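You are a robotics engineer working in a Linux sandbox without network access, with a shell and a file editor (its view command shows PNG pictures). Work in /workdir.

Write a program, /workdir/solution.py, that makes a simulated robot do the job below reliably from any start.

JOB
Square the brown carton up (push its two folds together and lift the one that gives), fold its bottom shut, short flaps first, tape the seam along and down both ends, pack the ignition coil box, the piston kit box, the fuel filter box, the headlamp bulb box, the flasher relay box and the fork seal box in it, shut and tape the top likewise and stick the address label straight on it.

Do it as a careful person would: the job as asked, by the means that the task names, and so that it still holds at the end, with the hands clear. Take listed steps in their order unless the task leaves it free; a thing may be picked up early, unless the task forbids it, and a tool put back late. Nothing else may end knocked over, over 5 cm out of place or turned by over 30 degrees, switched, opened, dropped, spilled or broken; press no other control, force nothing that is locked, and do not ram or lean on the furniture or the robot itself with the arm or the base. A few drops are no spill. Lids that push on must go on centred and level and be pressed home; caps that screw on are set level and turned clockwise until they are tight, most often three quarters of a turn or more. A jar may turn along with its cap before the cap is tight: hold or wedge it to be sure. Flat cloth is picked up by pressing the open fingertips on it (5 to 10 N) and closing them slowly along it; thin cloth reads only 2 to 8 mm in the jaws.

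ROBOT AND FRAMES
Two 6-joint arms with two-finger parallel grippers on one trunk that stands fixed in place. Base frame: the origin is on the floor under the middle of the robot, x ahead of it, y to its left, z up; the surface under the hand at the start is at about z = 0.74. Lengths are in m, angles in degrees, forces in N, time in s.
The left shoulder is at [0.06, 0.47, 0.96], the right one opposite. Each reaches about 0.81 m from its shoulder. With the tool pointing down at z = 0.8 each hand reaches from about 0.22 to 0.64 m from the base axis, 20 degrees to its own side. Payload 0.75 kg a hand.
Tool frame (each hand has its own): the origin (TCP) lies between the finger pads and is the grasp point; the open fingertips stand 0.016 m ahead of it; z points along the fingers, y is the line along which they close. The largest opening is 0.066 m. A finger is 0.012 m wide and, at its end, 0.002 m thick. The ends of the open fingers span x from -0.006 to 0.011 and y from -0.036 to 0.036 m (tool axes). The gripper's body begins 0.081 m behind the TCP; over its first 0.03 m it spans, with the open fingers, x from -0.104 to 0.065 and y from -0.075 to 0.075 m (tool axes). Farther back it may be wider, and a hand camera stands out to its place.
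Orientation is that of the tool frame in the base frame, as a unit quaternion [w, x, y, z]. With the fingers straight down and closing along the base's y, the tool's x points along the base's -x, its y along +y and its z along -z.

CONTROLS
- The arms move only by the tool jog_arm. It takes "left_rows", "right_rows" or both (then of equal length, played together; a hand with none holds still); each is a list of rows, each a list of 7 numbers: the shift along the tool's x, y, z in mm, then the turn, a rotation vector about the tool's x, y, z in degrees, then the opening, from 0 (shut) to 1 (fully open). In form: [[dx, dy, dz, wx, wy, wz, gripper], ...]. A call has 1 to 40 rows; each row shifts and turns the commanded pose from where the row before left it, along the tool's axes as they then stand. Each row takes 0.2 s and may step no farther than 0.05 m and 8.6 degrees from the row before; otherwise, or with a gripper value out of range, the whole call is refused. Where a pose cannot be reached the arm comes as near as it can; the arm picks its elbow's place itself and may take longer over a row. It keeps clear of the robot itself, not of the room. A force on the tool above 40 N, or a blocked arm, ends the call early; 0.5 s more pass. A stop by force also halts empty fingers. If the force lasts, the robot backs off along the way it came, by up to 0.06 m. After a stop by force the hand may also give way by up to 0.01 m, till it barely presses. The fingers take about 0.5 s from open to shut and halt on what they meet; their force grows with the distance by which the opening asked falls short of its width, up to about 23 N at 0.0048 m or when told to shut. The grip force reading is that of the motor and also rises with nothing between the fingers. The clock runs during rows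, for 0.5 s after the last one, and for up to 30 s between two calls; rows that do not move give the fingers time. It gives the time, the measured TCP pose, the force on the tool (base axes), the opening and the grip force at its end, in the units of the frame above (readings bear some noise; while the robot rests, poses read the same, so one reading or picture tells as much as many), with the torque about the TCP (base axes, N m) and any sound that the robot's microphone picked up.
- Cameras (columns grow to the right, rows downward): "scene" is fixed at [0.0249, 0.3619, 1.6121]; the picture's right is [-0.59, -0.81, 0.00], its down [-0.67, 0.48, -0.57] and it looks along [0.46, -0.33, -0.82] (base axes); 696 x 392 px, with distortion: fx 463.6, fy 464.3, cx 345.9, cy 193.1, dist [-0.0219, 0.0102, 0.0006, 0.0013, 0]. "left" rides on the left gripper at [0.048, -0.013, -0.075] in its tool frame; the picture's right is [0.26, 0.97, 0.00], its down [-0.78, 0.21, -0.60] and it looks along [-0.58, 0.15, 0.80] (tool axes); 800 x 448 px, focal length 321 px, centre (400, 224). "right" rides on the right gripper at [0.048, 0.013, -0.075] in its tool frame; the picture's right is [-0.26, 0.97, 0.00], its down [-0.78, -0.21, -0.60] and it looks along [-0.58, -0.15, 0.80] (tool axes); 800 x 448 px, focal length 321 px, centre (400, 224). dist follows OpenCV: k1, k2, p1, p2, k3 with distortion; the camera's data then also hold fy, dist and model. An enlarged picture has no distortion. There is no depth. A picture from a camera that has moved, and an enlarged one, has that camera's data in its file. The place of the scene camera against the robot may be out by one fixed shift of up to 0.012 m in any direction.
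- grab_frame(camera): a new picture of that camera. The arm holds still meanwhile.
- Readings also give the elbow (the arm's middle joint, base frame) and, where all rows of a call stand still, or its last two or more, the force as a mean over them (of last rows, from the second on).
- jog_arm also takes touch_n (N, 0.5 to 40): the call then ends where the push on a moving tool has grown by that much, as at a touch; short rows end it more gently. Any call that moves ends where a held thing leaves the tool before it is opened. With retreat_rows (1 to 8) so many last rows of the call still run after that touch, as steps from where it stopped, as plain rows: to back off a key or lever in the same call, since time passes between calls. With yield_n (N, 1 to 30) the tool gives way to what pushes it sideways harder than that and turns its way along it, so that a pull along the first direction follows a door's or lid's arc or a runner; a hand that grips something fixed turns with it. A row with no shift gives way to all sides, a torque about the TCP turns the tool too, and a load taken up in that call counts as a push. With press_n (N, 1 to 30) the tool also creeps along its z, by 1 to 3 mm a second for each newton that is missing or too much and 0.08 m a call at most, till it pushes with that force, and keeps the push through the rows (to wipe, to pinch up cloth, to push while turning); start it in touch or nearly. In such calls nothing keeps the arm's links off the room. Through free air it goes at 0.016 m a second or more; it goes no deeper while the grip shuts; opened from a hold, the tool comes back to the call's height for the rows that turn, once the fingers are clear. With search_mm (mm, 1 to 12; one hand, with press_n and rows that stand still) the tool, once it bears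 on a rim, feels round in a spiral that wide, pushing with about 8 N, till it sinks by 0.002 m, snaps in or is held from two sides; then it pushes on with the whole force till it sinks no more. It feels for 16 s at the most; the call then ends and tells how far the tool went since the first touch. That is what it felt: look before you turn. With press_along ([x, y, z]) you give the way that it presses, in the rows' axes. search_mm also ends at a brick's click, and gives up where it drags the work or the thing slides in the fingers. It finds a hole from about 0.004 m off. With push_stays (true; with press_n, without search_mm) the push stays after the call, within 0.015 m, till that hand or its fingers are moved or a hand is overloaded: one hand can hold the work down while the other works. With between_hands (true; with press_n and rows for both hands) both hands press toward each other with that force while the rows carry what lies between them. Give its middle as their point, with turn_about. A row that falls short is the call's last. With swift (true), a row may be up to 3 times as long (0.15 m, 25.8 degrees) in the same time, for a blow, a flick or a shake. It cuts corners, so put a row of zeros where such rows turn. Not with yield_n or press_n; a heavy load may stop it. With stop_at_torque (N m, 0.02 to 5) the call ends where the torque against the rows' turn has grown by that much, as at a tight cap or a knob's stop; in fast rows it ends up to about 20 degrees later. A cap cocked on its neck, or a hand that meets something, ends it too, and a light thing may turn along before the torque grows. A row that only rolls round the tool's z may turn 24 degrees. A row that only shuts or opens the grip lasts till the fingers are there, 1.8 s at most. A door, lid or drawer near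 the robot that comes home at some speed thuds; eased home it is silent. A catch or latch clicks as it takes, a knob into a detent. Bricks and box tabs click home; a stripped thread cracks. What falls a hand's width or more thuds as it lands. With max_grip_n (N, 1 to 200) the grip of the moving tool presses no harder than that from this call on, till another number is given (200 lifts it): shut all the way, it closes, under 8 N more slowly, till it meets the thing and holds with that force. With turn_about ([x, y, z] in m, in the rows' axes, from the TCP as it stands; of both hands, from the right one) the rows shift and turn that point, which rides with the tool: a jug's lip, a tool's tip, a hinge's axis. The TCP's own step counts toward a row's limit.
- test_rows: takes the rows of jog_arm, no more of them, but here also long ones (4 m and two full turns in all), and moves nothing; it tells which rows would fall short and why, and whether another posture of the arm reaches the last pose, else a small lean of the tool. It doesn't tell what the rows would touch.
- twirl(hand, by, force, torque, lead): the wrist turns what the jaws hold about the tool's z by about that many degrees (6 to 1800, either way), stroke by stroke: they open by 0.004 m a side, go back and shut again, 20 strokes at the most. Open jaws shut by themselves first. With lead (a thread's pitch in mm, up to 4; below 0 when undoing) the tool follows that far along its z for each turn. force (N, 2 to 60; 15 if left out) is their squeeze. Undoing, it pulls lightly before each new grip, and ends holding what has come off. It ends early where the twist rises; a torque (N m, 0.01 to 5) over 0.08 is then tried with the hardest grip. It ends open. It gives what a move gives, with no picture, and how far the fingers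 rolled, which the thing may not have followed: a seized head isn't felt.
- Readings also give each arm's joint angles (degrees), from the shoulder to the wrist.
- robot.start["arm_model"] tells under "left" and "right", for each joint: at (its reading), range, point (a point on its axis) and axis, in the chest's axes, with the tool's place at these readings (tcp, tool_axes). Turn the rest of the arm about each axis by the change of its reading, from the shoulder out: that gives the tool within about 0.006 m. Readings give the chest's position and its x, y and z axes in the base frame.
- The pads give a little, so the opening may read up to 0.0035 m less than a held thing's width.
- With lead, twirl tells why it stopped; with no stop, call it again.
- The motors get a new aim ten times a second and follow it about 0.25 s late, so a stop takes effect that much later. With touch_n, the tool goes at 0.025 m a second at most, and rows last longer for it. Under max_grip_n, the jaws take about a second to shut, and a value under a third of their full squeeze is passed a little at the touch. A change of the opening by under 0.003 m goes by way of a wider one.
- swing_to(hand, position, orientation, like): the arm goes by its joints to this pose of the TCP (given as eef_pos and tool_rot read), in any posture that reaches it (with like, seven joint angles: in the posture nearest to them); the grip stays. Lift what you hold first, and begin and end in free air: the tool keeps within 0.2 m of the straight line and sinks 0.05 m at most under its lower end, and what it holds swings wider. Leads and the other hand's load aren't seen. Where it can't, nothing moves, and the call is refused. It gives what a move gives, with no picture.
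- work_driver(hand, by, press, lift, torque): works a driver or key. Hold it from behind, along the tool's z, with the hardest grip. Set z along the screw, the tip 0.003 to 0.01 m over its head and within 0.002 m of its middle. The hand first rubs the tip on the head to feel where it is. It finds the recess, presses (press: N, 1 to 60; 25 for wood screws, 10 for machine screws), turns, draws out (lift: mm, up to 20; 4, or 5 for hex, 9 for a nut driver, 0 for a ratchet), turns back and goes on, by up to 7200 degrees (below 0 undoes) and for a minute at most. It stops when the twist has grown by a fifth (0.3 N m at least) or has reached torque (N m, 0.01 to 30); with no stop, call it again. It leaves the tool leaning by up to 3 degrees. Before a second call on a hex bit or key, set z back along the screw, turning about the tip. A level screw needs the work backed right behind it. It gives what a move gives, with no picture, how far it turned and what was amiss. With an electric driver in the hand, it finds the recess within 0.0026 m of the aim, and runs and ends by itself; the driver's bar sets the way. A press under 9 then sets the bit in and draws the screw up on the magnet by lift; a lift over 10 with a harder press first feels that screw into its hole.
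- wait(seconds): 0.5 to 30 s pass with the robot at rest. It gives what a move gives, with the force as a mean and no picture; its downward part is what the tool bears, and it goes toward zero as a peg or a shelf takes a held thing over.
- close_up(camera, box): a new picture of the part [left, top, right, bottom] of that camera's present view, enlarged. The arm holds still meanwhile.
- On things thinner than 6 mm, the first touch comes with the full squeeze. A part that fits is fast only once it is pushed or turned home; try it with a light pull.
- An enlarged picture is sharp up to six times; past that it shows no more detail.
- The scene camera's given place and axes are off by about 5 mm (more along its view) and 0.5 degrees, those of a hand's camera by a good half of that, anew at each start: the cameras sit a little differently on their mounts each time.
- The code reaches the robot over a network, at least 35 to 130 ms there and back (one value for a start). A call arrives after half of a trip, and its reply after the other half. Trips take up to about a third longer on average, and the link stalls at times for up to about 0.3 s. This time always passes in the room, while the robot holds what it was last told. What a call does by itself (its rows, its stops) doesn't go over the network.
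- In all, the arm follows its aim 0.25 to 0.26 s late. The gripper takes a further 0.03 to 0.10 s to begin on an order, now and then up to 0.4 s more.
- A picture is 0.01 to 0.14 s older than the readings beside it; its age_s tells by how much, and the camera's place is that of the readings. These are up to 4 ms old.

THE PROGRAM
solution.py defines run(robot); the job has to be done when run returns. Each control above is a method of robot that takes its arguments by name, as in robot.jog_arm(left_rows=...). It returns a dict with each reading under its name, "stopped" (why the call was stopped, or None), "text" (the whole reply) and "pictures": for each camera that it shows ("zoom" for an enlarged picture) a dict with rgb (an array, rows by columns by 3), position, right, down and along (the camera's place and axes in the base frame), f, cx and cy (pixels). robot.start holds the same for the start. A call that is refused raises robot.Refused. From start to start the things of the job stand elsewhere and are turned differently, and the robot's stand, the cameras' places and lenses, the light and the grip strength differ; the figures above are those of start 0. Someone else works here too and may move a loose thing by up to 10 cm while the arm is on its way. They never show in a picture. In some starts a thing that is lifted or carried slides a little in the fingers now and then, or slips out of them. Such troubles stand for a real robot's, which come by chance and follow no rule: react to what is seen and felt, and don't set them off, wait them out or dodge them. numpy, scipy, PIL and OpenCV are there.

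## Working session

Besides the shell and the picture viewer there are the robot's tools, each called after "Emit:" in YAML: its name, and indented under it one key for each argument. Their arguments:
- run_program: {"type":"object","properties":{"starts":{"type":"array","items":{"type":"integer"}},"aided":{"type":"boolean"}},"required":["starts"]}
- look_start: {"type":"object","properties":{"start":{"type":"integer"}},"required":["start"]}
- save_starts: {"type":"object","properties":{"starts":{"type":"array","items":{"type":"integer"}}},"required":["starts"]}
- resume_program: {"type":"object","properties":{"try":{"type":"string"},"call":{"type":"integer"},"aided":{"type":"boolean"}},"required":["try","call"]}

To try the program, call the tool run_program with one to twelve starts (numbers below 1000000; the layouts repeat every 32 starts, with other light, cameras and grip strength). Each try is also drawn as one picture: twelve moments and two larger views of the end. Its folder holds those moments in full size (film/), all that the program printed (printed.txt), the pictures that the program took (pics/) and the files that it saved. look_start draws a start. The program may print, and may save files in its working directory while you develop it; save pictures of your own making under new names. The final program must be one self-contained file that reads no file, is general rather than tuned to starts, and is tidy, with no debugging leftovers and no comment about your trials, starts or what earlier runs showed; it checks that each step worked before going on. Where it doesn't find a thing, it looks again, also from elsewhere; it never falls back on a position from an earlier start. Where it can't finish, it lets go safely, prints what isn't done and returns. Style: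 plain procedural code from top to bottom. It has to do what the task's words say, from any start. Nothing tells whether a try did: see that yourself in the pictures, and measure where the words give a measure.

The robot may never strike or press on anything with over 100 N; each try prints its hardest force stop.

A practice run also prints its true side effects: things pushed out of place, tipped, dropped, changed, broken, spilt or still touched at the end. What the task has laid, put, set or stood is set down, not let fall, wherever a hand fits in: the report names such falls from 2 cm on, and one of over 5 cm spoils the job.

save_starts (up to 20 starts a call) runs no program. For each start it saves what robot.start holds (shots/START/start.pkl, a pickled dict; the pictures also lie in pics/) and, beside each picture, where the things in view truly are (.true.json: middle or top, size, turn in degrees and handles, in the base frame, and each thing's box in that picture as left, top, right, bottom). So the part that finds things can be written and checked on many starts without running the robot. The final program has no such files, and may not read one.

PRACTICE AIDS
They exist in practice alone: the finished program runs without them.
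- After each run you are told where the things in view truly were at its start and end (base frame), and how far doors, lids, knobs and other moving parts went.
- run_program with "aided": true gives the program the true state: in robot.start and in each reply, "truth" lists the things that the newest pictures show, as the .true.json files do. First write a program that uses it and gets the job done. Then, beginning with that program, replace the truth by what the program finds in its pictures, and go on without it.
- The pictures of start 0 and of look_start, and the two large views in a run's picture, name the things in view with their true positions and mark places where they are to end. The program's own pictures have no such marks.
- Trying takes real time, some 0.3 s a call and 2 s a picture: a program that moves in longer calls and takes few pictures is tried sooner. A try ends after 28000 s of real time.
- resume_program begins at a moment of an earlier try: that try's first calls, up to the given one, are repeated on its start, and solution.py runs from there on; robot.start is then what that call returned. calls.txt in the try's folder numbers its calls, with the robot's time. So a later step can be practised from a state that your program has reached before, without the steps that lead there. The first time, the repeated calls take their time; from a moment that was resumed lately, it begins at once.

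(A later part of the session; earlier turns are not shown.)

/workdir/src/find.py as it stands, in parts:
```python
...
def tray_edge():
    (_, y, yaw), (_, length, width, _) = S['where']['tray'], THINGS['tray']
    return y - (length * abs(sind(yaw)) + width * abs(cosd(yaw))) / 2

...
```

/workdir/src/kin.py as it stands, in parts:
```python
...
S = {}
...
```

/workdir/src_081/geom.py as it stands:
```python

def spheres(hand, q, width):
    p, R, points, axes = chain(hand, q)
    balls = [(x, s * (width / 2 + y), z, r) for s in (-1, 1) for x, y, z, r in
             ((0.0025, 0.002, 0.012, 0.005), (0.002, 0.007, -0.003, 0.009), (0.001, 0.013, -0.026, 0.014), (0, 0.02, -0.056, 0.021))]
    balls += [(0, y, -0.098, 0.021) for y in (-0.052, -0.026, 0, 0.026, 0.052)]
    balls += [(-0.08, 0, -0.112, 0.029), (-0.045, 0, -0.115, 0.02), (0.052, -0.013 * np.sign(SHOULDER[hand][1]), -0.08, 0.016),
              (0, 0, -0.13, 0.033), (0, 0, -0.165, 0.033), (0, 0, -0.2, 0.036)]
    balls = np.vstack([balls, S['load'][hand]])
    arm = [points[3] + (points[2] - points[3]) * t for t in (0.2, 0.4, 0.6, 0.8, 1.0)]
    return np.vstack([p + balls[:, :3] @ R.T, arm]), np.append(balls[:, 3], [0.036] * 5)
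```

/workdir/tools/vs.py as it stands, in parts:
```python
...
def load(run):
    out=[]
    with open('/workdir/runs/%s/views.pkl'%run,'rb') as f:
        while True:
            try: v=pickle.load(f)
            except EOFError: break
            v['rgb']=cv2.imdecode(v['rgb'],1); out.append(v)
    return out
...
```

```bash
cd /workdir; awk '$1>=530' runs/084_start21/log.txt | cut -c1-220; echo; awk '$1>=590' runs/084_start26/log.txt | cut -c1-230; for s in 20 21 22 23 24 25 26 27; do echo $s $(grep -E ' jaws |SLIPP|askew' runs/084_start$s/log.txt | cut -c1-75 | tr '\n' '|'); done
```

```text
531 stopped stopped in row 8 (right hand): the force on the tool changed by as much as was asked; the commanded pose now lies on the row's line, as far along as t
536 gun back l e[2 0 1] F[-1 2 -11] w0 r e[1 -1 2] F[0 1 -4] w43 ([0.465, -0.013, 0.866], 144.0, 90) rb90 fb90 rw87 bb89 ft1
536    red tape gun {'centre': [0.432, -0.306, 0.769], 'yaw': 5.0, 'tilt': 0, 'foot_top_z': [0.74, 0.798], 'handles': [[0.34, -0.331, 0.769]]}
549 carton 0.96 [  0.411  -0.073 144.54    2.66   92.22   85.14   92.28   94.5  ] off (-6,-0,0.5) shear 2 rb90 bb89 fb90 lb90
549 CHECKPOINT tape_its_bottom call 312
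549 TROUBLE left hand cannot reach [0.482 0.026 0.905] [('turn_over', 1536), ('carry_between_hands', 604), ('swing', 346)]

594 held l e[2 0 1] F[3 -6 -22] w40 r e[-1 -1 -4] F[-1 -2 3] w0 ([0.436, 0.01, 0.866], 148.0, 90) rb90 fb90 bb90 rw87 lb90
608 carton 0.95 [  0.396  -0.053 147.33    0.66   90.42   87.     88.92   90.36 ] off (3,-0,-0.7) shear 2 rb90 fb90 bb90 lb90
608 CHECKPOINT fold_its_bottom_shut call 339
612 locate tape gun 1.35 0.98 (2,-2,0.8)
620 check tape gun 0.0 1.44 [-4. -1.] (-2,-3,-1.0)
623 at handle l e[2 0 1] F[3 -6 -22] w40 r e[-1 -1 -1] F[-1 0 7] w43 ([0.436, 0.011, 0.866], 148.0, 90) rb90 bb90 fb90 rw87 lb90
626 light grip l e[2 0 1] F[3 -6 -22] w40 r e[-2 -1 -3] F[-3 -1 14] w22 ([0.436, 0.011, 0.866], 148.0, 90) rb90 bb90 fb90 rw87 lb90
629 drooped hh[-25  -4 -22] incl 45 pry -0 l e[2 0 1] F[3 -6 -22] w40 r e[-1 0 -1] F[2 0 1] w22 ([0.436, 0.011, 0.866], 148.0, 90) rb90 bb90 fb90 rw87 lb90
642   [-144   40] -10 [5] true [-137    0   39] rigid [-143    3   41] felt [ 0.8  2.2 -0.4] hh[-25   4 -18] incl 46 pry -0 ([0.436, 0.011], 148.0)
644 jaws 0.67 [45.25  -0.001 -0.002] hh[-25   5 -17] incl 46 pry 0
646   [-142  -30] -25 [0] true [-133    0  -29] rigid [-140   -2  -27] felt [ 0.4  1.1 -0.7] hh[-24   4 -17] incl 47 pry -0 ([0.436, 0.011], 148.0)
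647   [-132  -29] -25 [0] true [-121   -1  -33] rigid [-129   -3  -32] felt [ 0.2  1.6 -0.1] hh[-24   3 -17] incl 46 pry -1 ([0.436, 0.011], 148.0)
647 SOUND heard: rip
648   [-126  -28] -25 [0] true [-122    0  -36] rigid [-118    0  -27] felt [ 5.4  0.2 -0.8] hh[-23   6 -16] incl 46 pry 3 ([0.436, 0.011], 148.0)
648 SOUND heard: rip
650   [-126  -38] -22 [0] true [-122   -4  -47] rigid [-119    0  -38] felt [ 5.9  0.3 -1.4] hh[-22   8 -17] incl 45 pry 6 ([0.436, 0.011], 148.0)
650 SOUND heard: rip
652   [-126    0] -22 [0] true [-123   -5   -8] rigid [-119   -2    2] felt [5.5 1.3 0.9] hh[-22   8 -16] incl 45 pry 6 ([0.436, 0.011], 148.0)
653   [-126    0] -22 [0] true [-119   -5    1] rigid [-125   -1    6] felt [-0.3 -2.4 -3. ] hh[-22   6 -16] incl 45 pry 3 ([0.436, 0.011], 148.0)
658   [-102   20] 0 [0] true [-93  -5  12] rigid [-100   -2   18] felt [-0.5  0.4  0.3] hh[-22   5 -17] incl 45 pry 0 ([0.436, 0.011], 148.0)
658   [-102   16] 0 [] true [-93  -8  12] rigid [-98  -5  18] felt [-0.5 -0.1 -1.8] hh[-22   5 -17] incl 45 pry 1 ([0.436, 0.011], 148.0)
658 SOUND heard: rip
660   [-102   12] 0 [] true [-92  -7  12] rigid [-102   -3   17] felt [-0.1 -0.3 -9.5] hh[-22   5 -18] incl 44 pry -0 ([0.436, 0.011], 148.0)
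660 SOUND heard: rip, rip
662   [-55  12] 0 [0] true [-52  -5  12] rigid [-54   0  18] felt [  0.6  -2.  -10.4] hh[-22   4 -18] incl 44 pry -0 ([0.436, 0.011], 148.0)
662 SOUND heard: rip
665   [-5 12] 3 [0] true [-2 -5 12] rigid [-3 -1 18] felt [  0.7  -1.3 -11.6] hh[-21   4 -19] incl 44 pry -0 ([0.436, 0.011], 148.0)
669 SOUND heard: rip, rip
673   [50 12] 12 [0] true [54 -1 12] rigid [54  1 17] felt [  0.1  -3.  -12.2] hh[-22   4 -20] incl 45 pry -0 ([0.432, 0.013], 148.0)
673 SOUND heard: rip, rip, rip
677   [105  12] 25 [0] true [100  -2  11] rigid [104  -2  14] felt [ 0.9 -1.8 -9.7] hh[-22   3 -20] incl 45 pry 0 ([0.432, 0.013], 148.0)
678   [105  19] 25 [] true [103  -2  16] rigid [107   0  19] felt [-0.3 -0.7 -0.1] hh[-23   3 -20] incl 45 pry 0 ([0.432, 0.013], 148.0)
681   [130  17] 50 [] true [128  -3  18] rigid [131  -3  19] felt [-0.3  0.  -1. ] hh[-23   1 -21] incl 45 pry -0 ([0.432, 0.013], 148.0)
684   [130 -18] 58 [0] true [135  -1 -20] rigid [135   0 -18] felt [-1.4  0.6 -0.7] hh[-24   1 -23] incl 45 pry -1 ([0.432, 0.013], 148.0)
684 SOUND heard: rip
685   [126 -20] 58 [0] true [134   0 -36] rigid [119  -2 -16] felt [-5.3  1.9 -0.3] hh[-22  -3 -21] incl 46 pry -8 ([0.432, 0.013], 148.0)
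687   [126 -20] 53 [0] true [134   2 -33] rigid [125   0 -20] felt [-6.4  1.2 -0.4] hh[-22  -4 -20] incl 46 pry -8 ([0.432, 0.013], 148.0)
687 SOUND heard: rip
688   [126 -38] 53 [0] true [133   0 -44] rigid [124  -2 -32] felt [-6.4  1.8 -0.7] hh[-23  -3 -21] incl 46 pry -8 ([0.432, 0.013], 148.0)
690   [126 -38] 46 [0] true [134   3 -48] rigid [124  -1 -37] felt [-5.1  1.8 -0.3] hh[-22  -3 -20] incl 46 pry -8 ([0.432, 0.013], 148.0)
690 SOUND heard: snap
691   [126 -38] 40 [0] true [136   2 -47] rigid [125  -2 -36] felt [-5.6  1.8 -1.7] hh[-22  -3 -20] incl 46 pry -8 ([0.432, 0.013], 148.0)
692   [140 -38] 40 [0] true [153   5 -45] rigid [141   0 -34] felt [-0.5 -1.5 -2. ] hh[-23  -3 -20] incl 47 pry -8 ([0.432, 0.013], 148.0)
696 SLOW route right 52 0.1
716 stopped stopped in row 9 (right hand): the force on the tool changed by as much as was asked; the commanded pose now lies on the row's line, as far along as t
720 gun back l e[2 0 1] F[-1 2 -12] w0 r e[1 1 0] F[-1 -1 0] w43 ([0.432, 0.013, 0.866], 148.0, 90) rb90 fb90 rw87 bb90 lb90
720    red tape gun {'centre': [0.388, -0.368, 0.769], 'yaw': 0.0, 'tilt': 0, 'foot_top_z': [0.74, 0.798], 'handles': [[0.295, -0.385, 0.769]]}
734 carton 0.9 [  0.396  -0.052 147.33    3.66   89.22   93.36   90.78   92.64 ] off (7,-2,-0.7) shear 2 rb90 bb90 fb90 lb90
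734 CHECKPOINT tape_its_bottom call 422
750 carry l e[1 4 -5] F[-4 -6 0] w66 r e[1 0 2] F[4 7 -2] w65 ([0.436, 0.016, 0.866], 148.0, 90) bb90 fb90 rb90 lb90
753 carry l e[0 3 -3] F[-3 -7 0] w66 r e[0 -1 -2] F[4 10 -1] w66 ([0.401, 0.057, 0.953], 161.0, 92) bb90 fb90 lb90 rb90
760 carry l e[0 2 1] F[-2 -8 -1] w66 r e[0 -2 -3] F[4 9 1] w66 ([0.406, 0.055, 0.903], -20.0, 90) bb89 fb90 lb90 rb90
763 carry l e[1 0 1] F[-4 -6 -3] w66 r e[0 -1 -2] F[2 1 0] w66 ([0.431, 0.043, 0.799], -46.0, 89) bb89 fb90 lb90 rb90
764 carry l e[2 2 8] F[-3 -8 -6] w66 r e[1 1 4] F[7 7 -5] w66 ([0.432, 0.044, 0.792], -46.0, 90) bb89 fb90 lb89 rb89
779 carton 0.9 [  0.389  -0.013 134.21   -1.5    -2.64   -3.36    2.64    3.36 ] off (9,-2,0.2) shear 2 
779 CHECKPOINT turn_it_over call 442
787 carton 0.92 [  0.385  -0.009 133.85   -3.39    3.36    4.5    -1.86    3.   ] off (5,2,-0.2) shear 2 
790 locate piston kit box 1.45 False (9,-0,1.0)
800 check piston kit box 0.0 1.93 [1. 1.] (7,1,-1.0)
804 gripped piston kit box 0.0546 0.055
806 check piston kit box 0.05 1.21 [-15.  58.] (-49,-17,31.0)
806 ease piston kit box [63, 37, 12, 17, 19]
817 down l e[2 3 5] F[1 -2 -5] w55 ([0.433, 0.045, 0.792], -46.0, 90) rb89 rw87 fb90 bb89 lb89
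822 out l e[-2 -1 -2] F[0 1 0] w62 ([0.434, 0.045, 0.792], -46.0, 90) lb89 bb89
822     piston kit box [-59. -41. -76.] -138.0 0
822 CHECKPOINT pack_the_piston_kit_box call 466
834 carton 0.93 [  0.385  -0.009 135.35   -4.5     4.5     6.78    1.86    3.   ] off (4,2,1.3) shear 2 lb89
839 locate fuel filter box 2.35 False (8,-1,0.0)
849 check fuel filter box 0.0 0.58 [ 2. 59.] (13,23,-4.0)
853 gripped fuel filter box 0.0 0.036
863 locate fuel filter box 1.32 False (9,0,0.0)
868 locate fuel filter box 2.42 False (9,-0,0.0)
874 check fuel filter box 0.0 2.27 [-1. -0.] (9,-2,0.0)
879 gripped fuel filter box 0.035 0.036
881 check fuel filter box 0.05 1.66 [-8. -1.] (10,-6,-1.0)
881 ease fuel filter box [102, 67, 33, 36, 38]
891 down l e[-2 2 -1] F[-2 4 2] w35 ([0.434, 0.045, 0.792], -46.0, 90) rb89 rw87 bb89 fb90 bt-1
896 out l e[-2 1 0] F[0 0 -1] w43 ([0.433, 0.045, 0.792], -46.0, 90) ft-1 bt-1 lb89
896     fuel filter box [-52.  37. -79.] -134.0 0
896 CHECKPOINT pack_the_fuel_filter_box call 504
908 carton 0.94 [  0.385  -0.01  135.14   -3.75    3.      4.86    2.94    1.5  ] off (5,1,1.1) shear 2 ft-1 bt-1 lb89
912 locate flasher relay box 2.4 False (8,-2,1.0)
917 check flasher relay box 0.0 2.39 [-2.  0.] (7,-4,-1.0)
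921 gripped flasher relay box 0.0383 0.04
924 check flasher relay box 0.05 2.01 [-4.  1.] (7,-4,-2.0)
924 ease flasher relay box [59, 34, 6, -4, -2]
933 TROUBLE left hand cannot reach [0.373 0.038 0.871] [[-0.7, -0.58, -0.41], [-0.69, 0.69, 0.21], [0.16, 0.43, -0.89]] [ -62.   60.  -58. -159. -106.   78.] [('pack', 1606), ('put_box_in', 1591), ('move', 261), ('joint_path', 185
942 stopped stopped in row 21 (left hand): the force on the tool changed by as much as was asked; the commanded pose now lies on the row's line, as far along as t
947 SOUND heard: thud
20 454 jaws 0.69 [34.56 0.001 0. ] hh[-15 -7 -25] incl 35 pry -1|1056 jaws 0.69 [37. 0.005 -0. ] hh[-15 -7 -20] incl 38 pry -1|1246 label askew -0.480000000000021|
21 458 jaws 0.69 [41.25 0.002 -0. ] hh[-20 -13 -15] incl 42 pry -1|
22 467 jaws 0.62 [44.19 -0.002 0. ] hh[-22 2 -14] incl 45 pry -1|1092 jaws 0.67 [44.25 -0.002 -0.002] hh[-24 3 -13] incl 45 pry -1|1281 label askew -0.28000000000003283|
23 473 jaws 0.66 [44.63 -0.002 -0.002] hh[-23 5 -22] incl 44 pry -0|1092 jaws 0.65 [44.94 -0.001 0. ] hh[-24 5 -20] incl 46 pry -1|1286 label askew -0.24000000000004038|
24 475 jaws 0.63 [46.18 -0.002 0.001] hh[-23 -5 -17] incl 48 pry -1|1109 jaws 0.69 [45. -0.002 -0. ] hh[-24 -4 -17] incl 46 pry -1|1294 label askew -0.9000000000000472|
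25 479 jaws 0.64 [45.43 -0.002 -0. ] hh[-32 -1 -12] incl 47 pry -0|1112 jaws 0.68 [45.36 -0.004 -0.001] hh[-31 0 -14] incl 45 pry -1|1314 label askew 0.17999999999995794|
26 644 jaws 0.67 [45.25 -0.001 -0.002] hh[-25 5 -17] incl 46 pry 0|
27 454 jaws 0.58 [45.25 -0.002 0.001] hh[-25 1 -19] incl 47 pry -1|1057 jaws 0.65 [45.63 -0.003 -0.001] hh[-25 2 -21] incl 46 pry -1|1234 label askew -0.13000000000002035|
```

View /workdir/runs/084_start26/film.png

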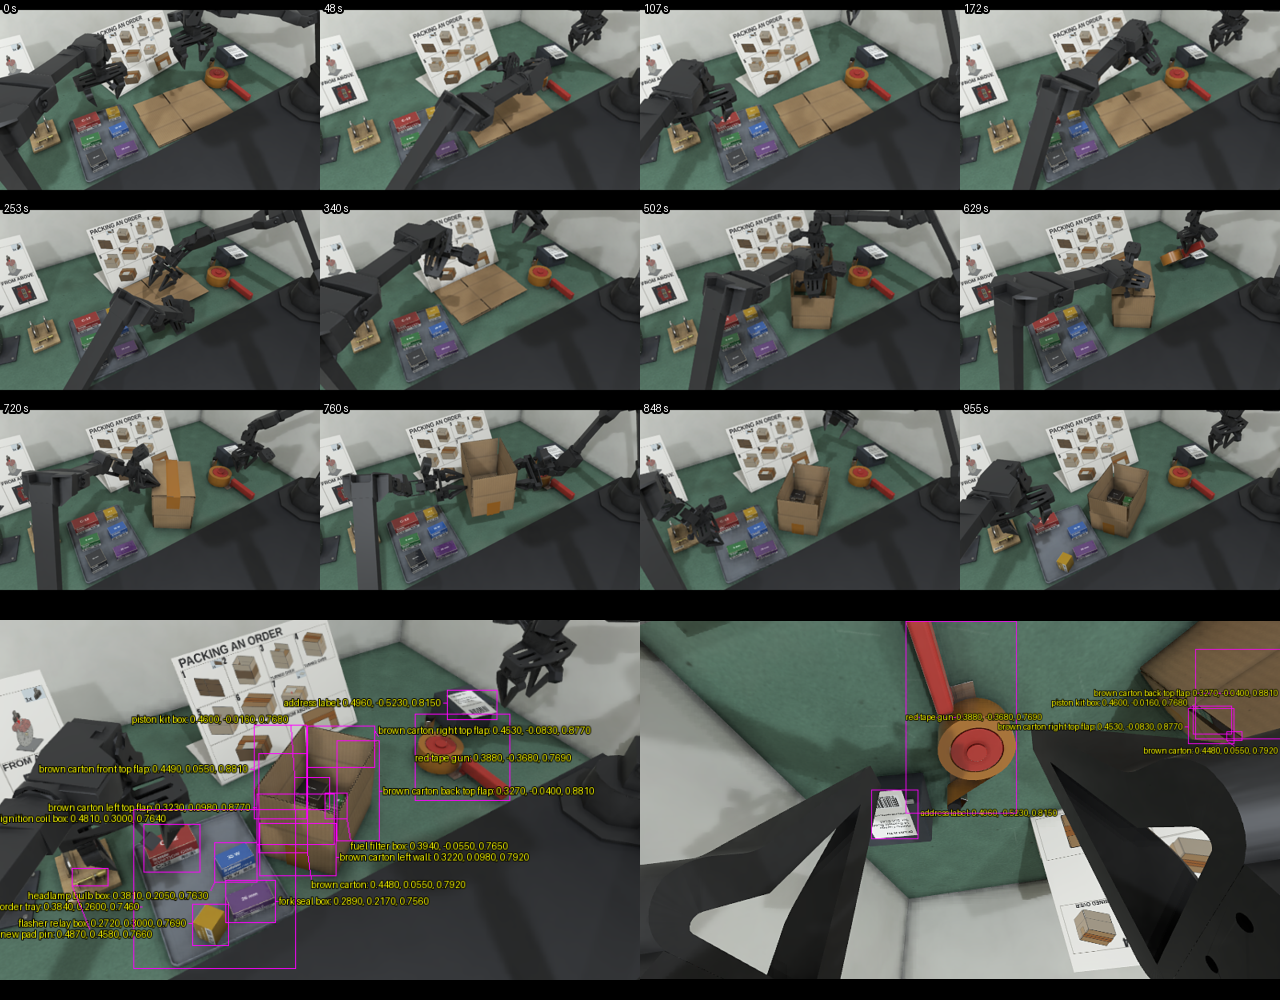

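```bash
cd /workdir && awk '$1>=275 && $1<=432' runs/084_start21/log.txt | cut -c1-150; for f in runs/08[134]_start*/log.txt; do echo $f $(grep -E '^[0-9]+ carton ' $f | awk '{gsub(/[\[\]]/,""); printf "(%.0f %.0f %.0f) ", $4*1000,$5*1000,$6}' | cut -c1-75); done
```

```text
282 pinch l e[-1 1 3] F[3 -2 -6] w66 r e[0 1 1] F[-1 -1 -1] w2 ([0.502, 0.063, 0.742], -89.0, 0) bb1 rb1 rw90
290 down l e[-1 1 5] F[3 -2 -7] w66 r e[-5 3 4] F[1 -1 -5] w3 ([0.443, 0.012, 0.866], 146.0, 90) rb1 rw89
301 carton 0.97 [  0.393  -0.051 146.04    0.11   -1.8    -1.5     0.     -0.36 ] off (-6,-0,0.0) shear 1 rb1
301 CHECKPOINT square_the_carton_up call 152
310 holding l e[-1 -1 1] F[0 0 -1] w0 r e[1 2 -1] F[-1 -1 1] w4 ([0.454, 0.004, 0.866], 146.0, 90) rb1 rw84 lt1
311 fold 0 l e[0 0 0] F[1 0 0] w0 r e[0 1 -1] F[-2 0 2] w3 ([0.451, 0.005, 0.867], 146.0, 90) rb5 rw85 lt1
312 fold 25 l e[-6 -1 1] F[4 -3 -2] w0 r e[2 -1 -1] F[-5 0 3] w3 ([0.452, 0.001, 0.866], 147.0, 90) rb16 rw84 bb1 lt1
313 fold 50 l e[-10 -3 8] F[4 -3 -8] w0 r e[8 -9 -1] F[-5 1 3] w3 ([0.458, -0.007, 0.866], 147.0, 90) rb28 rw84 lt1
314 fold 75 l e[-11 -4 7] F[5 -5 -10] w0 r e[9 -12 -1] F[-4 2 2] w2 ([0.457, -0.008, 0.866], 147.0, 90) rb63 rw86 bb-1
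316 fold 100 l e[-9 -4 0] F[1 0 -4] w0 r e[10 -13 -1] F[-4 1 3] w2 ([0.457, -0.007, 0.866], 146.0, 90) rb101 rw87 bb-1
317 fold 125 l e[-8 -4 0] F[0 0 -4] w0 r e[9 -12 -1] F[-3 1 2] w2 ([0.455, -0.006, 0.866], 146.0, 90) rb126 rw88 bb-1
320 folded l e[-8 -4 -2] F[-1 1 -3] w0 r e[9 -12 -1] F[-3 1 2] w2 ([0.454, -0.005, 0.867], 146.0, 90) rb127 rw88
325 released l e[-3 -1 0] F[0 2 1] w0 r e[-1 1 -1] F[-1 -1 2] w46 ([0.452, -0.003, 0.866], 146.0, 90) rb72 rw88
332 carton 0.96 [  0.402  -0.063 145.5     1.01   70.     -3.      1.44    0.72 ] off (-5,2,-0.5) shear 1 rb72
342 holding l e[-2 -2 0] F[0 1 3] w66 r e[1 0 -3] F[-1 -1 3] w0 ([0.454, -0.004, 0.866], 147.0, 90) lb2 rw88 rb72
343 fold 0 l e[-1 -2 1] F[1 1 0] w66 r e[0 -2 -1] F[-4 -1 2] w0 ([0.454, -0.007, 0.87], 147.0, 90) lb12 rw88 rb72
345 fold 25 l e[-2 -2 0] F[2 1 2] w66 r e[3 -6 -2] F[-5 1 1] w0 ([0.453, -0.008, 0.871], 146.0, 90) lb23 rw88 rb72
346 fold 50 l e[-4 -3 0] F[2 0 2] w66 r e[14 -19 -1] F[-5 4 -3] w0 ([0.45, -0.009, 0.866], 145.0, 90) lb26 rw89 rb72
347 fold 75 l e[-4 -4 0] F[1 1 1] w66 r e[14 -16 2] F[-4 2 -5] w0 ([0.451, -0.008, 0.866], 145.0, 90) lb67 rw89 rb72
348 fold 100 l e[-4 -4 0] F[1 1 0] w66 r e[13 -15 2] F[-3 1 -5] w0 ([0.451, -0.007, 0.866], 145.0, 90) lb107 rw89 rb72
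350 fold 125 l e[-3 -3 0] F[0 2 1] w66 r e[6 -11 -4] F[-2 -3 1] w0 ([0.455, -0.01, 0.866], 145.0, 90) lb133 rw88 rb72 lt1
353 folded l e[-1 -3 0] F[-1 2 1] w66 r e[6 -11 -6] F[-2 -3 3] w0 ([0.457, -0.012, 0.866], 145.0, 90) lb133 rw88 rb72 lt1
356 released l e[0 -3 0] F[0 1 0] w66 r e[1 0 -1] F[-3 -3 2] w0 ([0.467, -0.016, 0.866], 144.0, 90) lb76 rw87 rb72
365 carton 0.96 [  0.411  -0.075 143.61   -0.52   70.     -1.5    70.     -0.42 ] off (-8,1,-0.4) shear 2 rb72 lb76
375 shorts down l e[-1 -1 3] F[-1 2 -1] w0 r e[-3 -1 -3] F[-1 -2 -2] w60 ([0.466, -0.017, 0.867], 144.0, 90) rb91 lb93 rw87
376 left 0 l e[-1 -3 4] F[-2 1 -8] w0 r e[-3 -1 -3] F[-1 -2 -2] w60 ([0.466, -0.017, 0.866], 144.0, 90) bb-1 rb91 lb93 rw87
377 left 15 l e[-2 -4 4] F[-2 2 -9] w0 r e[-3 -1 -3] F[-1 -2 -2] w60 ([0.466, -0.017, 0.866], 144.0, 90) bb-1 fb15 rb91 lb93 rw87
378 left 30 l e[-8 -8 -3] F[-2 5 -7] w0 r e[-3 -1 -3] F[-1 -2 -1] w60 ([0.466, -0.017, 0.867], 144.0, 90) bb-1 fb38 rb91 lb94 rw87
379 left 45 l e[-10 -7 -8] F[-1 3 -4] w0 r e[-4 0 -3] F[-1 -2 -2] w60 ([0.464, -0.015, 0.867], 144.0, 90) rb91 fb55 lb94 rw87
380 left 62 l e[-6 -2 -2] F[0 -1 -4] w0 r e[-4 -1 -3] F[-1 -2 -2] w60 ([0.464, -0.016, 0.866], 144.0, 90) rb91 fb65 lb94 rw88
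384 left 35 l e[-5 -2 -1] F[-1 0 -3] w0 r e[-4 -1 -4] F[-1 -2 -2] w60 ([0.464, -0.016, 0.866], 145.0, 90) fb37 rb91 lb94 rw87
385 left 55 l e[-3 -1 -2] F[-1 -2 -4] w0 r e[-4 -1 -4] F[0 -1 -2] w60 ([0.464, -0.016, 0.866], 145.0, 90) fb57 rb91 lb94 rw87
386 left 75 l e[-2 0 -4] F[0 1 -5] w0 r e[-4 -1 -4] F[0 -1 -2] w60 ([0.464, -0.016, 0.866], 145.0, 90) rb91 fb80 lb94 rw87
387 left 90 l e[2 -1 0] F[-3 4 -8] w0 r e[-4 -1 -4] F[0 -1 -2] w60 ([0.464, -0.016, 0.866], 145.0, 90) rb91 fb90 lb94 rw87
390 out l e[2 -1 0] F[-3 5 -9] w0 r e[-1 1 -2] F[-1 -1 2] w26 ([0.464, -0.016, 0.866], 145.0, 90) rb90 fb90 rw87 lb90
397 right 0 l e[1 -1 1] F[-3 5 -9] w0 r e[-1 1 4] F[0 0 -9] w0 ([0.464, -0.016, 0.866], 145.0, 90) rb90 fb90 rw87 lb90
398 right 15 l e[1 -1 1] F[-3 5 -9] w0 r e[-1 1 4] F[1 1 -9] w0 ([0.465, -0.015, 0.866], 145.0, 90) rb90 fb90 bb12 rw87 lb90
399 right 30 l e[-2 -3 1] F[-2 5 -8] w0 r e[-1 2 1] F[-1 -2 -9] w0 ([0.462, -0.02, 0.866], 145.0, 90) rb90 fb90 bb33 lb90 rw87
400 right 45 l e[-2 -3 0] F[-3 6 -8] w0 r e[-1 2 -7] F[-3 -5 -4] w0 ([0.459, -0.023, 0.866], 145.0, 90) rb90 fb90 bb54 lb90 rw87
402 right 62 l e[-1 -3 1] F[-2 5 -9] w0 r e[-2 0 -7] F[-3 -4 -3] w0 ([0.46, -0.022, 0.866], 145.0, 90) rb90 fb90 lb90 bb68 rw87
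403 right 74 l e[-1 -3 1] F[-2 5 -9] w0 r e[-2 0 -4] F[-6 -7 -2] w0 ([0.462, -0.02, 0.866], 145.0, 90) rb90 lb90 fb90 bb77 rw87
404 right 84 l e[-1 -3 1] F[-2 5 -8] w0 r e[-1 2 1] F[-1 -2 -11] w0 ([0.464, -0.016, 0.866], 145.0, 90) rb90 fb90 lb90 bb83 rw87
409 held l e[-2 1 -1] F[4 -6 -23] w40 r e[-3 -1 -3] F[-3 -3 1] w0 ([0.466, -0.014, 0.866], 145.0, 90) rb90 rw87 bb90 fb90 lb90
423 carton 0.98 [  0.411  -0.071 144.54   -0.34   90.42   90.     90.     90.78 ] off (-8,4,-0.5) shear 2 rb90 bb90 fb90 lb90
423 CHECKPOINT fold_its_bottom_shut call 231
428 locate tape gun 1.82 0.98 (-8,1,0.9)
runs/081_start10/log.txt (391 -50 146) (392 -52 147) (396 -58 146) (394 -56 147)
runs/081_start12/log.txt (390 -48 146) (392 -52 147) (393 -58 148) (391 -55 149) (392 -55 149) (380
runs/081_start17/log.txt
runs/081_start18/log.txt (391 -50 145) (393 -56 147) (394 -62 147) (391 -59 148) (388 -58 148) (381
runs/081_start3/log.txt (393 -52 145) (391 -54 148) (396 -62 148) (393 -57 149) (393 -57 147) (381
runs/081_start4/log.txt
runs/081_start6/log.txt (390 -48 146) (390 -50 147) (392 -56 146) (392 -55 147) (389 -56 148) (381
runs/081_start7/log.txt
runs/083_start11/log.txt (391 -48 146) (394 -56 148) (397 -64 148) (394 -60 149) (394 -60 149) (380
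runs/083_start13/log.txt (394 -50 147) (393 -52 150) (399 -62 148) (396 -61 148) (392 -61 149) (382
runs/083_start14/log.txt (398 -54 145) (401 -62 147) (403 -71 146) (399 -65 147)
runs/083_start15/log.txt (397 -54 147) (400 -62 149) (400 -68 149) (398 -62 150)
runs/083_start16/log.txt (392 -48 146) (395 -54 148) (403 -62 148) (400 -60 149)
runs/083_start19/log.txt (390 -49 145) (390 -53 147) (394 -58 148) (392 -56 149)
runs/083_start2/log.txt (397 -50 146) (398 -52 146) (404 -61 145) (402 -58 145)
runs/083_start9/log.txt (390 -47 146) (390 -51 148) (391 -57 148) (390 -54 149) (387 -54 149) (381
runs/084_start20/log.txt (398 -52 146) (399 -54 146) (399 -62 144) (399 -58 145) (401 -61 145) (380
runs/084_start21/log.txt (393 -51 146) (402 -63 146) (411 -75 144) (411 -71 145) (411 -73 145)
runs/084_start22/log.txt (393 -53 147) (397 -61 148) (403 -70 147) (400 -66 148) (401 -67 148) (380
runs/084_start23/log.txt (396 -52 147) (400 -54 147) (404 -62 146) (402 -57 146) (402 -58 146) (383
runs/084_start24/log.txt (390 -48 144) (397 -54 147) (401 -62 147) (398 -58 148) (394 -57 148) (382
runs/084_start25/log.txt (392 -50 145) (398 -58 147) (404 -65 146) (401 -60 147) (401 -61 147) (382
runs/084_start26/log.txt (391 -44 147) (391 -46 148) (400 -54 147) (396 -53 147) (396 -52 147) (389
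runs/084_start27/log.txt (392 -50 146) (395 -55 147) (400 -62 146) (396 -58 147) (397 -57 147) (382
```

```bash
cd /workdir && awk '$1>=170 && $1<=470' runs/084_start26/log.txt | cut -c1-170 | head -40; cat tools/m.sh; cat tools/mock.py
```

```text
176 locate flat carton 1.19 0.92 (1,-4,-1.1)
188 slid l e[-1 0 0] F[5 -3 -9] w0 r e[2 -2 2] F[4 3 -12] w0 ([0.484, 0.006, 0.742], -88.0, 0) 
203 locate flat carton 1.2 0.95 (4,-4,-1.2)
219 felt down left -0.7
219 READS right [-6.7, 2.6, 24.6] stretch 0.357
220 felt down right 17.9
228 pinned [  17.9 -133.9    2.5] [  24.7 -121.     3.7] [  25.4 -119.9    3.1] l e[0 -5 8] F[0 1 -6] w0 ([0.486, 0.006, 0.742], -88.0, 0) 
237 lifted l e[-3 -11 13] F[0 3 -6] w0 r e[2 1 1] F[0 0 3] w66 None 
253 sheared l e[-2 -4 2] F[0 1 -1] w0 r e[0 2 1] F[0 -1 0] w66 None lb-1
269 tube 0.97 [  0.5     0.005 -89.07   84.86 ] off (7,-3,-1.1) shear 88
278 locate flat carton 1.5 0.96 (3,-3,-0.8)
289 felt down left 0.1
290 felt down right 12.1
297 pinned [  21.5 -132.6    5.5] [  21.4 -120.2    3.7] [  24.7 -118.5    3. ] l e[2 -5 8] F[0 1 -5] w0 None 
306 lifted l e[-1 -11 13] F[0 3 -5] w0 r e[1 1 1] F[0 0 1] w66 None lb-1
322 sheared l e[0 -5 9] F[1 -1 -3] w0 r e[2 3 2] F[-1 -2 0] w66 None lb-1
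340 tube 0.96 [  0.509   0.006 -87.25   84.64 ] off (5,-0,-1.2) shear 88
348 locate flat carton 1.52 0.98 (4,-3,-0.2)
362 slid l e[2 2 1] F[1 -3 -9] w0 r e[2 0 4] F[-1 1 -12] w0 None lb-1
376 locate flat carton 1.14 0.93 (-23,-7,-5.2)
390 felt down left -0.1
394 felt down right 2.1
402 pinned [  23.3 -132.6    5.9] [  21.9 -120.4    4. ] [  25.2 -118.     3.1] l e[2 -5 8] F[0 0 -4] w0 None 
411 lifted l e[2 -9 14] F[0 1 -5] w0 r e[-1 0 -1] F[0 0 1] w66 ([0.489, 0.011, 0.742], -92.0, 0) rb1
427 sheared l e[8 -4 12] F[0 -1 -6] w0 r e[2 1 2] F[-1 -2 1] w66 ([0.493, 0.017, 0.744], -91.0, 1) rb3 rw135 bb-1
444 tube 0.91 [  0.498   0.013 -92.     -1.14 ] off (5,-4,-1.0) shear -0
455 pinch l e[5 -4 3] F[-3 2 2] w66 r e[1 2 1] F[0 0 -1] w2 ([0.493, 0.017, 0.742], -91.0, 0) bb1 rb1 rw90
462 down l e[5 -4 4] F[-2 2 1] w66 r e[3 1 2] F[-1 -1 -3] w2 ([0.431, 0.02, 0.866], 148.0, 90) rb1 rw88
#!/bin/bash
for s in "$@"; do python3 /workdir/tools/mock.py $s 2>&1 | grep -E "WARN|mock ok|Error|test line" | awk '/^WARN/{k=$0; sub(/^WARN call [0-9]+ /,"",k); sub(/\|.*/,"",k); gsub(/[-0-9]/,"",k); if(seen[k]++>=2) next} {print}' | cut -c1-420; done
"""Kinematics-only stand-in for the robot: catches crashes and unreachable poses in experiment scripts."""
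import sys, os, runpy, json, pickle, io, contextlib
sys.path.insert(0,'/workdir/src')
from kin import *
exec(open('/workdir/src/geom.py').read())
S['load']={h:np.zeros((0,4)) for h in HANDS}
class Mock:
    class Refused(Exception): pass
    def __init__(s, start=0):
        s.start=pickle.load(open(f'/workdir/shots/{start}/start.pkl','rb'))
        s.truth=json.load(open(f'/workdir/shots/{start}/pics/000_scene.true.json'))['things']+[dict(name='red tape gun',centre=[0.425,-0.278,0.769],yaw=3.0,tilt=0,handles=[[0.333,-0.301,0.769]])]
        s.start['truth']=s.truth; s.t=0; s.n=0; s.g={h:1 for h in HANDS}
        s.T={h:(np.array(s.start[h+'_eef_pos']),quat_mat(s.start[h+'_tool_rot'])) for h in HANDS}; s.q={h:read_joints(h,s.start) for h in HANDS}
    def rep(s):
        r=dict(stopped=None,text='',t=s.t,truth=s.truth,pictures={})
        for h in HANDS:
            q=ik(h,*s.T[h],s.q[h]); s.q[h]=s.q[h] if q is None else q
            r[h+'_eef_pos']=list(s.T[h][0]); r[h+'_tool_rot']=Rot.from_matrix(s.T[h][1]).as_quat()[[3,0,1,2]].tolist()
            r[h+'_joint angles']=np.insert(np.degrees(s.q[h]*JOINT_SIGN[h])+[0,0,90,0,0,0],2,0).tolist()
            r[h+'_force']=[0,0,0]; r[h+'_wrist_torque']=[0,0,0]; r[h+'_grip_width']=max(0.02,s.g[h]*0.066); r[h+'_grasp_force']=0
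        return r
    def jog_arm(s,left_rows=None,right_rows=None,**k):
        s.n+=1; worst={}
        for i in range(len(left_rows or right_rows)):
          for h,rows in zip(HANDS,(left_rows,right_rows)):
            if rows:
                r=rows[i]
                assert np.linalg.norm(r[:3])<=50 and np.linalg.norm(r[3:6])<=8.6 and 0<=r[6]<=1 and len(rows)<=40
                p,R=s.T[h]; s.T[h]=(p+R@np.array(r[:3])/1000,R@rotvec(np.radians(r[3:6]))); s.g[h]=r[6]
                q=ik(h,*s.T[h],s.q[h]); 
                if q is None: worst[h+' reach']=-1; continue
                worst[h+' jump']=min(worst.get(h+' jump',99),35-np.degrees(np.abs(q-s.q[h]).max())); s.q[h]=q
          B={h:spheres(h,s.q[h],s.g[h]*0.066) for h in HANDS}
          v={'hands':1e3*(np.linalg.norm(B['left'][0][:,None]-B['right'][0][None],axis=2)-B['left'][1][:,None]-B['right'][1][None]).min()-8,
             'elbow':1e3*(chain('right',s.q['right'])[2][2][1]+0.53)}
          for h in HANDS:
              c,r=B[h]; body=np.ones(len(r),bool); body[[0,1,4,5]]=False
              v[h+' table']=1e3*(c[body,2]-r[body]-0.742).min(); v[h+' body']=1e3*(np.hypot(np.maximum(c[:,0]-0.2,0),np.maximum(c[:,2]-0.81,0))-r-0.008).min(); v[h+' stretch']=1e3*(0.596-np.linalg.norm(chain(h,s.q[h])[2][3]-SHOULDER[h])); v[h+' limit']=margin(s.q[h])-1; v[h+' q5']=abs(np.degrees(s.q[h][4]))-8
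          for name,(c0,R0,half) in getattr(s,'obst',{}).items():
              for h in HANDS:
                  c,r=B[h]; body=np.ones(len(r),bool); body[[0,1,4,5]]=False
                  v[h+' '+name]=1e3*(np.linalg.norm(np.maximum(np.abs((c[body]-c0)@R0)-half,0),axis=1)-r[body]).min()
          for k_,x in v.items(): worst[k_]=min(worst.get(k_,1e9),x)
        bad={k_:round(float(x)) for k_,x in worst.items() if x<0}
        if bad:
            import traceback
            fr=[f for f in traceback.extract_stack() if 'solution' in f.filename and f.name not in ('send','play','move','swing','grip','settle','call','roll','press_long_flap')]
            print('WARN call',s.n,bad,'|',fr[-1].name,fr[-1].line[:70],file=sys.stderr)
        s.t+=0.6+0.2*len(left_rows or right_rows); return s.rep()
    def swing_to(s,hand,position,orientation,like=None):
        s.T[hand]=(np.array(position),quat_mat(orientation))
        if like: s.q[hand]=read_joints(hand,{hand+'_joint angles':like})
        return s.rep()
    def wait(s,seconds): s.t+=seconds; return s.rep()
    def grab_frame(s,camera): return dict(pictures={camera:pickle.load(open('/workdir/shots/0/start.pkl','rb'))['pictures'][camera]},truth=s.truth)
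    def close_up(s,camera,box): return dict(pictures={'zoom':s.grab_frame(camera)['pictures'][camera]},truth=s.truth)
if __name__=='__main__':
    os.makedirs('/tmp/mock',exist_ok=True); os.chdir('/tmp/mock')
    m=Mock(int(sys.argv[1]) if len(sys.argv)>1 else 0); buf=io.StringIO()
    try:
        with contextlib.redirect_stdout(buf): runpy.run_path('/workdir/solution.py')['run'](m)
        print('mock ok, t=%.0f'%m.t)
    except Exception:
        import traceback; e=sys.exc_info(); print('Error',repr(e[1])[:200],[(f.name,f.line[:70]) for f in traceback.extract_tb(e[2]) if 'solution' in f.filename and f.name not in ('send','play','move','swing','grip','settle','route','run')][-2:])
```

```bash
cd /workdir && cat src/geom.py; cat > /tmp/g.py <<'E'
import pickle,glob,re
src = ''.join(open('/workdir/src/%s.py' % n).read() for n in ('kin', 'geom', 'move', 'dev', 'carton', 'calib', 'see', 'find','open','shut','tape'))
exec(src)
for f in sorted(glob.glob('/workdir/runs/08[34]_start*/ck_find_the_things.pkl')):
    S.clear(); S.update(pickle.load(open(f,'rb'))); T=S['seen']
    L=open(f.replace('ck_find_the_things.pkl','log.txt')).read()
    print(f[14:25], 'gun',S['where']['tape gun'].round(3), 'flat',S['where']['flat carton'].round(3),'edge %.3f'%tray_edge(), re.findall(r'felt down right (\S+)',L), re.findall(r'pinned.*?\(\[(\S+ \S+)',L), len(re.findall(' slid ',L)))
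E
python3 /tmp/g.py; ls runs/084_start26/*.jpg | head -8; ls runs/084_start26/film
```

```text
def spheres(hand, q, width):
    p, R, points, axes = chain(hand, q)
    balls = [(x, s * (width / 2 + y), z, r) for s in (-1, 1) for x, y, z, r in
             ((0.0025, 0.002, 0.012, 0.005), (0.002, 0.007, -0.003, 0.009), (0.001, 0.013, -0.026, 0.014), (0, 0.02, -0.056, 0.021))]
    balls += [(0, y, -0.098, 0.021) for y in (-0.052, -0.026, 0, 0.026, 0.052)]
    balls += [(-0.08, 0, -0.112, 0.029), (-0.045, 0, -0.115, 0.02), (0.052, -0.013 * np.sign(SHOULDER[hand][1]), -0.08, 0.016),
              (0, 0, -0.13, 0.033), (0, 0, -0.165, 0.033), (0, 0, -0.2, 0.036)]
    balls = np.vstack([balls, S['load'][hand]])
    arm = [points[3] + (points[2] - points[3]) * t for t in (0.2, 0.4, 0.6, 0.8, 1.0)]
    return np.vstack([p + balls[:, :3] @ R.T, arm]), np.append(balls[:, 3], [0.036] * 5)
083_start11 gun [  0.345  -0.276 172.   ] flat [  0.417  -0.019 -92.   ] edge 0.192 ['2.3'] [] 1
083_start13 gun [ 0.331 -0.303  2.   ] flat [   0.432   -0.02  -102.   ] edge 0.193 ['0.3'] ['0.498, 0.052,'] 1
083_start14 gun [ 0.355 -0.321 10.   ] flat [   0.459   -0.03  -104.   ] edge 0.185 ['2.2'] [] 1
083_start15 gun [ 0.369 -0.323  2.   ] flat [  0.433  -0.025 -90.   ] edge 0.180 ['0.6'] ['0.493, 0.053,'] 1
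083_start16 gun [ 0.36  -0.335  0.   ] flat [ 0.475 -0.005  2.   ] edge 0.170 ['3.2'] ['0.494, 0.022,'] 5
083_start19 gun [  0.357  -0.293 176.   ] flat [  0.459  -0.018 -88.   ] edge 0.188 ['-1.3'] [] 1
083_start2/ gun [ 0.351 -0.301 12.   ] flat [  0.448   0.014 172.   ] edge 0.159 ['2.4'] [] 5
083_start9/ gun [ 0.336 -0.314  4.   ] flat [  0.47   -0.019 -94.   ] edge 0.186 ['1.5'] ['0.5, 0.051,'] 1
084_start20 gun [  0.355  -0.282 168.   ] flat [  0.462  -0.025 -90.   ] edge 0.179 ['3.9'] ['0.496, 0.05,'] 1
084_start21 gun [ 0.336 -0.331  6.   ] flat [  0.469  -0.024 -88.   ] edge 0.179 ['4.8'] ['0.496, 0.05,'] 1
084_start22 gun [  0.33   -0.312 176.   ] flat [  0.41  -0.03 -86.  ] edge 0.182 ['3.8'] ['0.486, 0.052,'] 1
084_start23 gun [  0.351  -0.28  166.   ] flat [  0.468  -0.029 -90.   ] edge 0.175 ['1.6'] ['0.487, 0.05,'] 1
084_start24 gun [ 0.335 -0.294  2.   ] flat [  0.471  -0.021 -92.   ] edge 0.187 ['4.7'] ['0.495, 0.053,'] 1
084_start25 gun [ 0.376 -0.325 10.   ] flat [  0.462  -0.035 -90.   ] edge 0.179 ['2.7'] ['0.497, 0.049,'] 1
084_start26 gun [ 0.302 -0.366  0.   ] flat [  0.356  -0.094 -94.   ] edge 0.127 ['17.9', '12.1', '2.1'] ['0.486, 0.006,'] 2
084_start27 gun [ 0.378 -0.298  4.   ] flat [  0.431  -0.019 -96.   ] edge 0.196 ['2.5'] [] 1
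runs/084_start26/s001_lifted.jpg
runs/084_start26/s002_sheared.jpg
runs/084_start26/s003_lifted.jpg
runs/084_start26/s004_sheared.jpg
runs/084_start26/s005_lifted.jpg
runs/084_start26/s006_sheared.jpg
runs/084_start26/s007_holding.jpg
runs/084_start26/s008_folded.jpg
00_0s.png
01_48s.png
02_107s.png
03_172s.png
04_253s.png
05_340s.png
06_502s.png
07_629s.png
08_720s.png
09_760s.png
10_848s.png
11_955s.png
```

```bash
cd /workdir && cat src/calib.py | sed -n 1,75p
```

```text
def take_picture(hand):
    take_reply(S['robot'].wait(seconds=0.5))
    reply = S['robot'].grab_frame(camera=hand)
    return dump(view_from(hand, reply['pictures'][hand], S['q'][hand])) #dev
    return view_from(hand, reply['pictures'][hand], S['q'][hand])

def view_from(hand, picture, q):
    return dict(hand=hand, q=q.copy(), opening=S['reply'][hand + '_grip_width'], other=arm_spheres(HANDS[hand == 'left']),
                rgb=picture['rgb'], f=picture['f'], centre=np.array([picture['cx'], picture['cy']]))

def camera_place(view):
    p, R = fk(view['hand'], view['q'] + S['offset'][view['hand']])
    shift, turn = S['mount'][view['hand']]
    return p + R @ shift, R @ turn

def finger_mask(views):
    """Where a hand camera sees past its own open fingers."""
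    dark = (np.percentile([v['rgb'].max(axis=2) for v in views], 80, axis=0) < 110).astype(np.uint8)
    return 1 - cv2.dilate(cv2.morphologyEx(dark, cv2.MORPH_OPEN, np.ones((5, 5))), np.ones((13, 13)))

def find_tracks(views):
    """Spots that three or more pictures show: picture number, spot number and direction for each sighting."""
    sift, matcher, rays, marks = cv2.SIFT_create(1500, contrastThreshold=0.02), cv2.BFMatcher(), [], []
    for v in views:
        keys, described = sift.detectAndCompute(cv2.cvtColor(v['rgb'], cv2.COLOR_RGB2GRAY), S['clear'][v['hand']])
        rays.append(np.column_stack([(np.array([k.pt for k in keys]) + 0.25 - v['centre']) / v['f'], np.ones(len(keys))]))
        marks.append(np.sqrt(described / described.sum(axis=1, keepdims=True)))
    first, places, links = np.cumsum([0] + [len(r) for r in rays]), [camera_place(v) for v in views], []
    for i in range(len(views)):
        for j in range(i):
            pairs = np.array([(m.queryIdx, m.trainIdx) for m, n in matcher.knnMatch(marks[i], marks[j], k=2) if m.distance < 0.78 * n.distance], int).reshape(-1, 2)
            across = np.cross(rays[i][pairs[:, 0]] @ places[i][1].T, rays[j][pairs[:, 1]] @ places[j][1].T)
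            pairs = pairs[np.abs(across @ (places[i][0] - places[j][0])) < 0.06 * np.linalg.norm(across, axis=1)]
            if len(pairs) >= 15:
                agree = cv2.findEssentialMat(rays[i][pairs[:, 0], :2], rays[j][pairs[:, 1], :2], np.eye(3), cv2.RANSAC, 0.999, 1.2 / views[i]['f'])[1]
                if agree is not None and agree.sum() >= 14:
                    links += list(pairs[agree[:, 0] > 0] + [first[i], first[j]])
    spot = connected_components(coo_matrix((np.ones(len(links)), np.transpose(links)), shape=(first[-1],) * 2), directed=False)[1]
    picture = np.repeat(np.arange(len(views)), np.diff(first))
    sightings, pictures = np.bincount(spot), np.bincount(np.unique([spot, picture], axis=1)[0])
    good = ((sightings >= 3) & (sightings == pictures))[spot]
    return picture[good], np.unique(spot[good], return_inverse=True)[1], np.vstack(rays)[good]

def add_up(index, values):
    total = np.zeros((index.max() + 1, *values.shape[1:]))
    np.add.at(total, index, values)
    return total

def adjust(views, picture, spot, rays):
    """Finds the joints' offsets and the cameras' mounts that bring all sightings of each spot together."""
    count, f = len(views), views[0]['f']
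    spread = np.concatenate([np.tile([0.015, 0.012, 0.012, 0.04, 0.025, 0.05] + [0.003] * 3 + [0.005] * 3, 2), np.tile([0.001] * 3 + [0.003] * 3, count)])
    x, nominal, points = np.zeros(len(spread)), dict(S['mount']), None
    for k in range(30):
        for n, h in enumerate(HANDS):
            S['offset'][h], shift, turn = np.split(x[12 * n:12 * n + 12].copy(), [6, 9])
            S['mount'][h] = (nominal[h][0] + shift, rotvec(turn) @ nominal[h][1])
        centres, axes, rates = np.zeros((count, 3)), np.zeros((count, 3, 3)), np.zeros((count, 6, len(x)))
        for i, v in enumerate(views):
            (c, C), (_, R, joints, joint_axes) = camera_place(v), chain(v['hand'], v['q'] + S['offset'][v['hand']])
            own, arm = 24 + 6 * i, 12 * HANDS.index(v['hand'])
            centres[i], axes[i] = c + x[own:own + 3], rotvec(x[own + 3:own + 6]) @ C
            rates[i, :, arm:arm + 12] = np.hstack([np.vstack([np.cross(joint_axes, c - joints).T, joint_axes.T]), np.kron(np.eye(2), R)])
            rates[i, :, own:own + 6] = np.eye(6)
        if points is None:
            along = np.einsum('nij,nj->ni', axes[picture], rays / np.linalg.norm(rays, axis=1, keepdims=True))
            off_ray = np.eye(3) - along[:, :, None] * along[:, None]
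            points = np.linalg.solve(add_up(spot, off_ray) + np.diag([1e-6, 1e-6, 0.05]), add_up(spot, off_ray @ centres[picture, :, None]) + [[0], [0], [0.05 * 0.77]])[..., 0]
        toward = points[spot] - centres[picture]
        seen = np.einsum('nji,nj->ni', axes[picture], toward)
        depth = np.maximum(seen[:, 2:], 0.05)
        miss = (seen[:, :2] / depth - rays[:, :2]) * f
        error = np.linalg.norm(miss, axis=1)
        weight = 2 * (1 + (error / max(0.8, 20 * 0.75 ** k)) ** 2) ** (-0.5 if k < 12 else -1) * (seen[:, 2] > 0.08)
```

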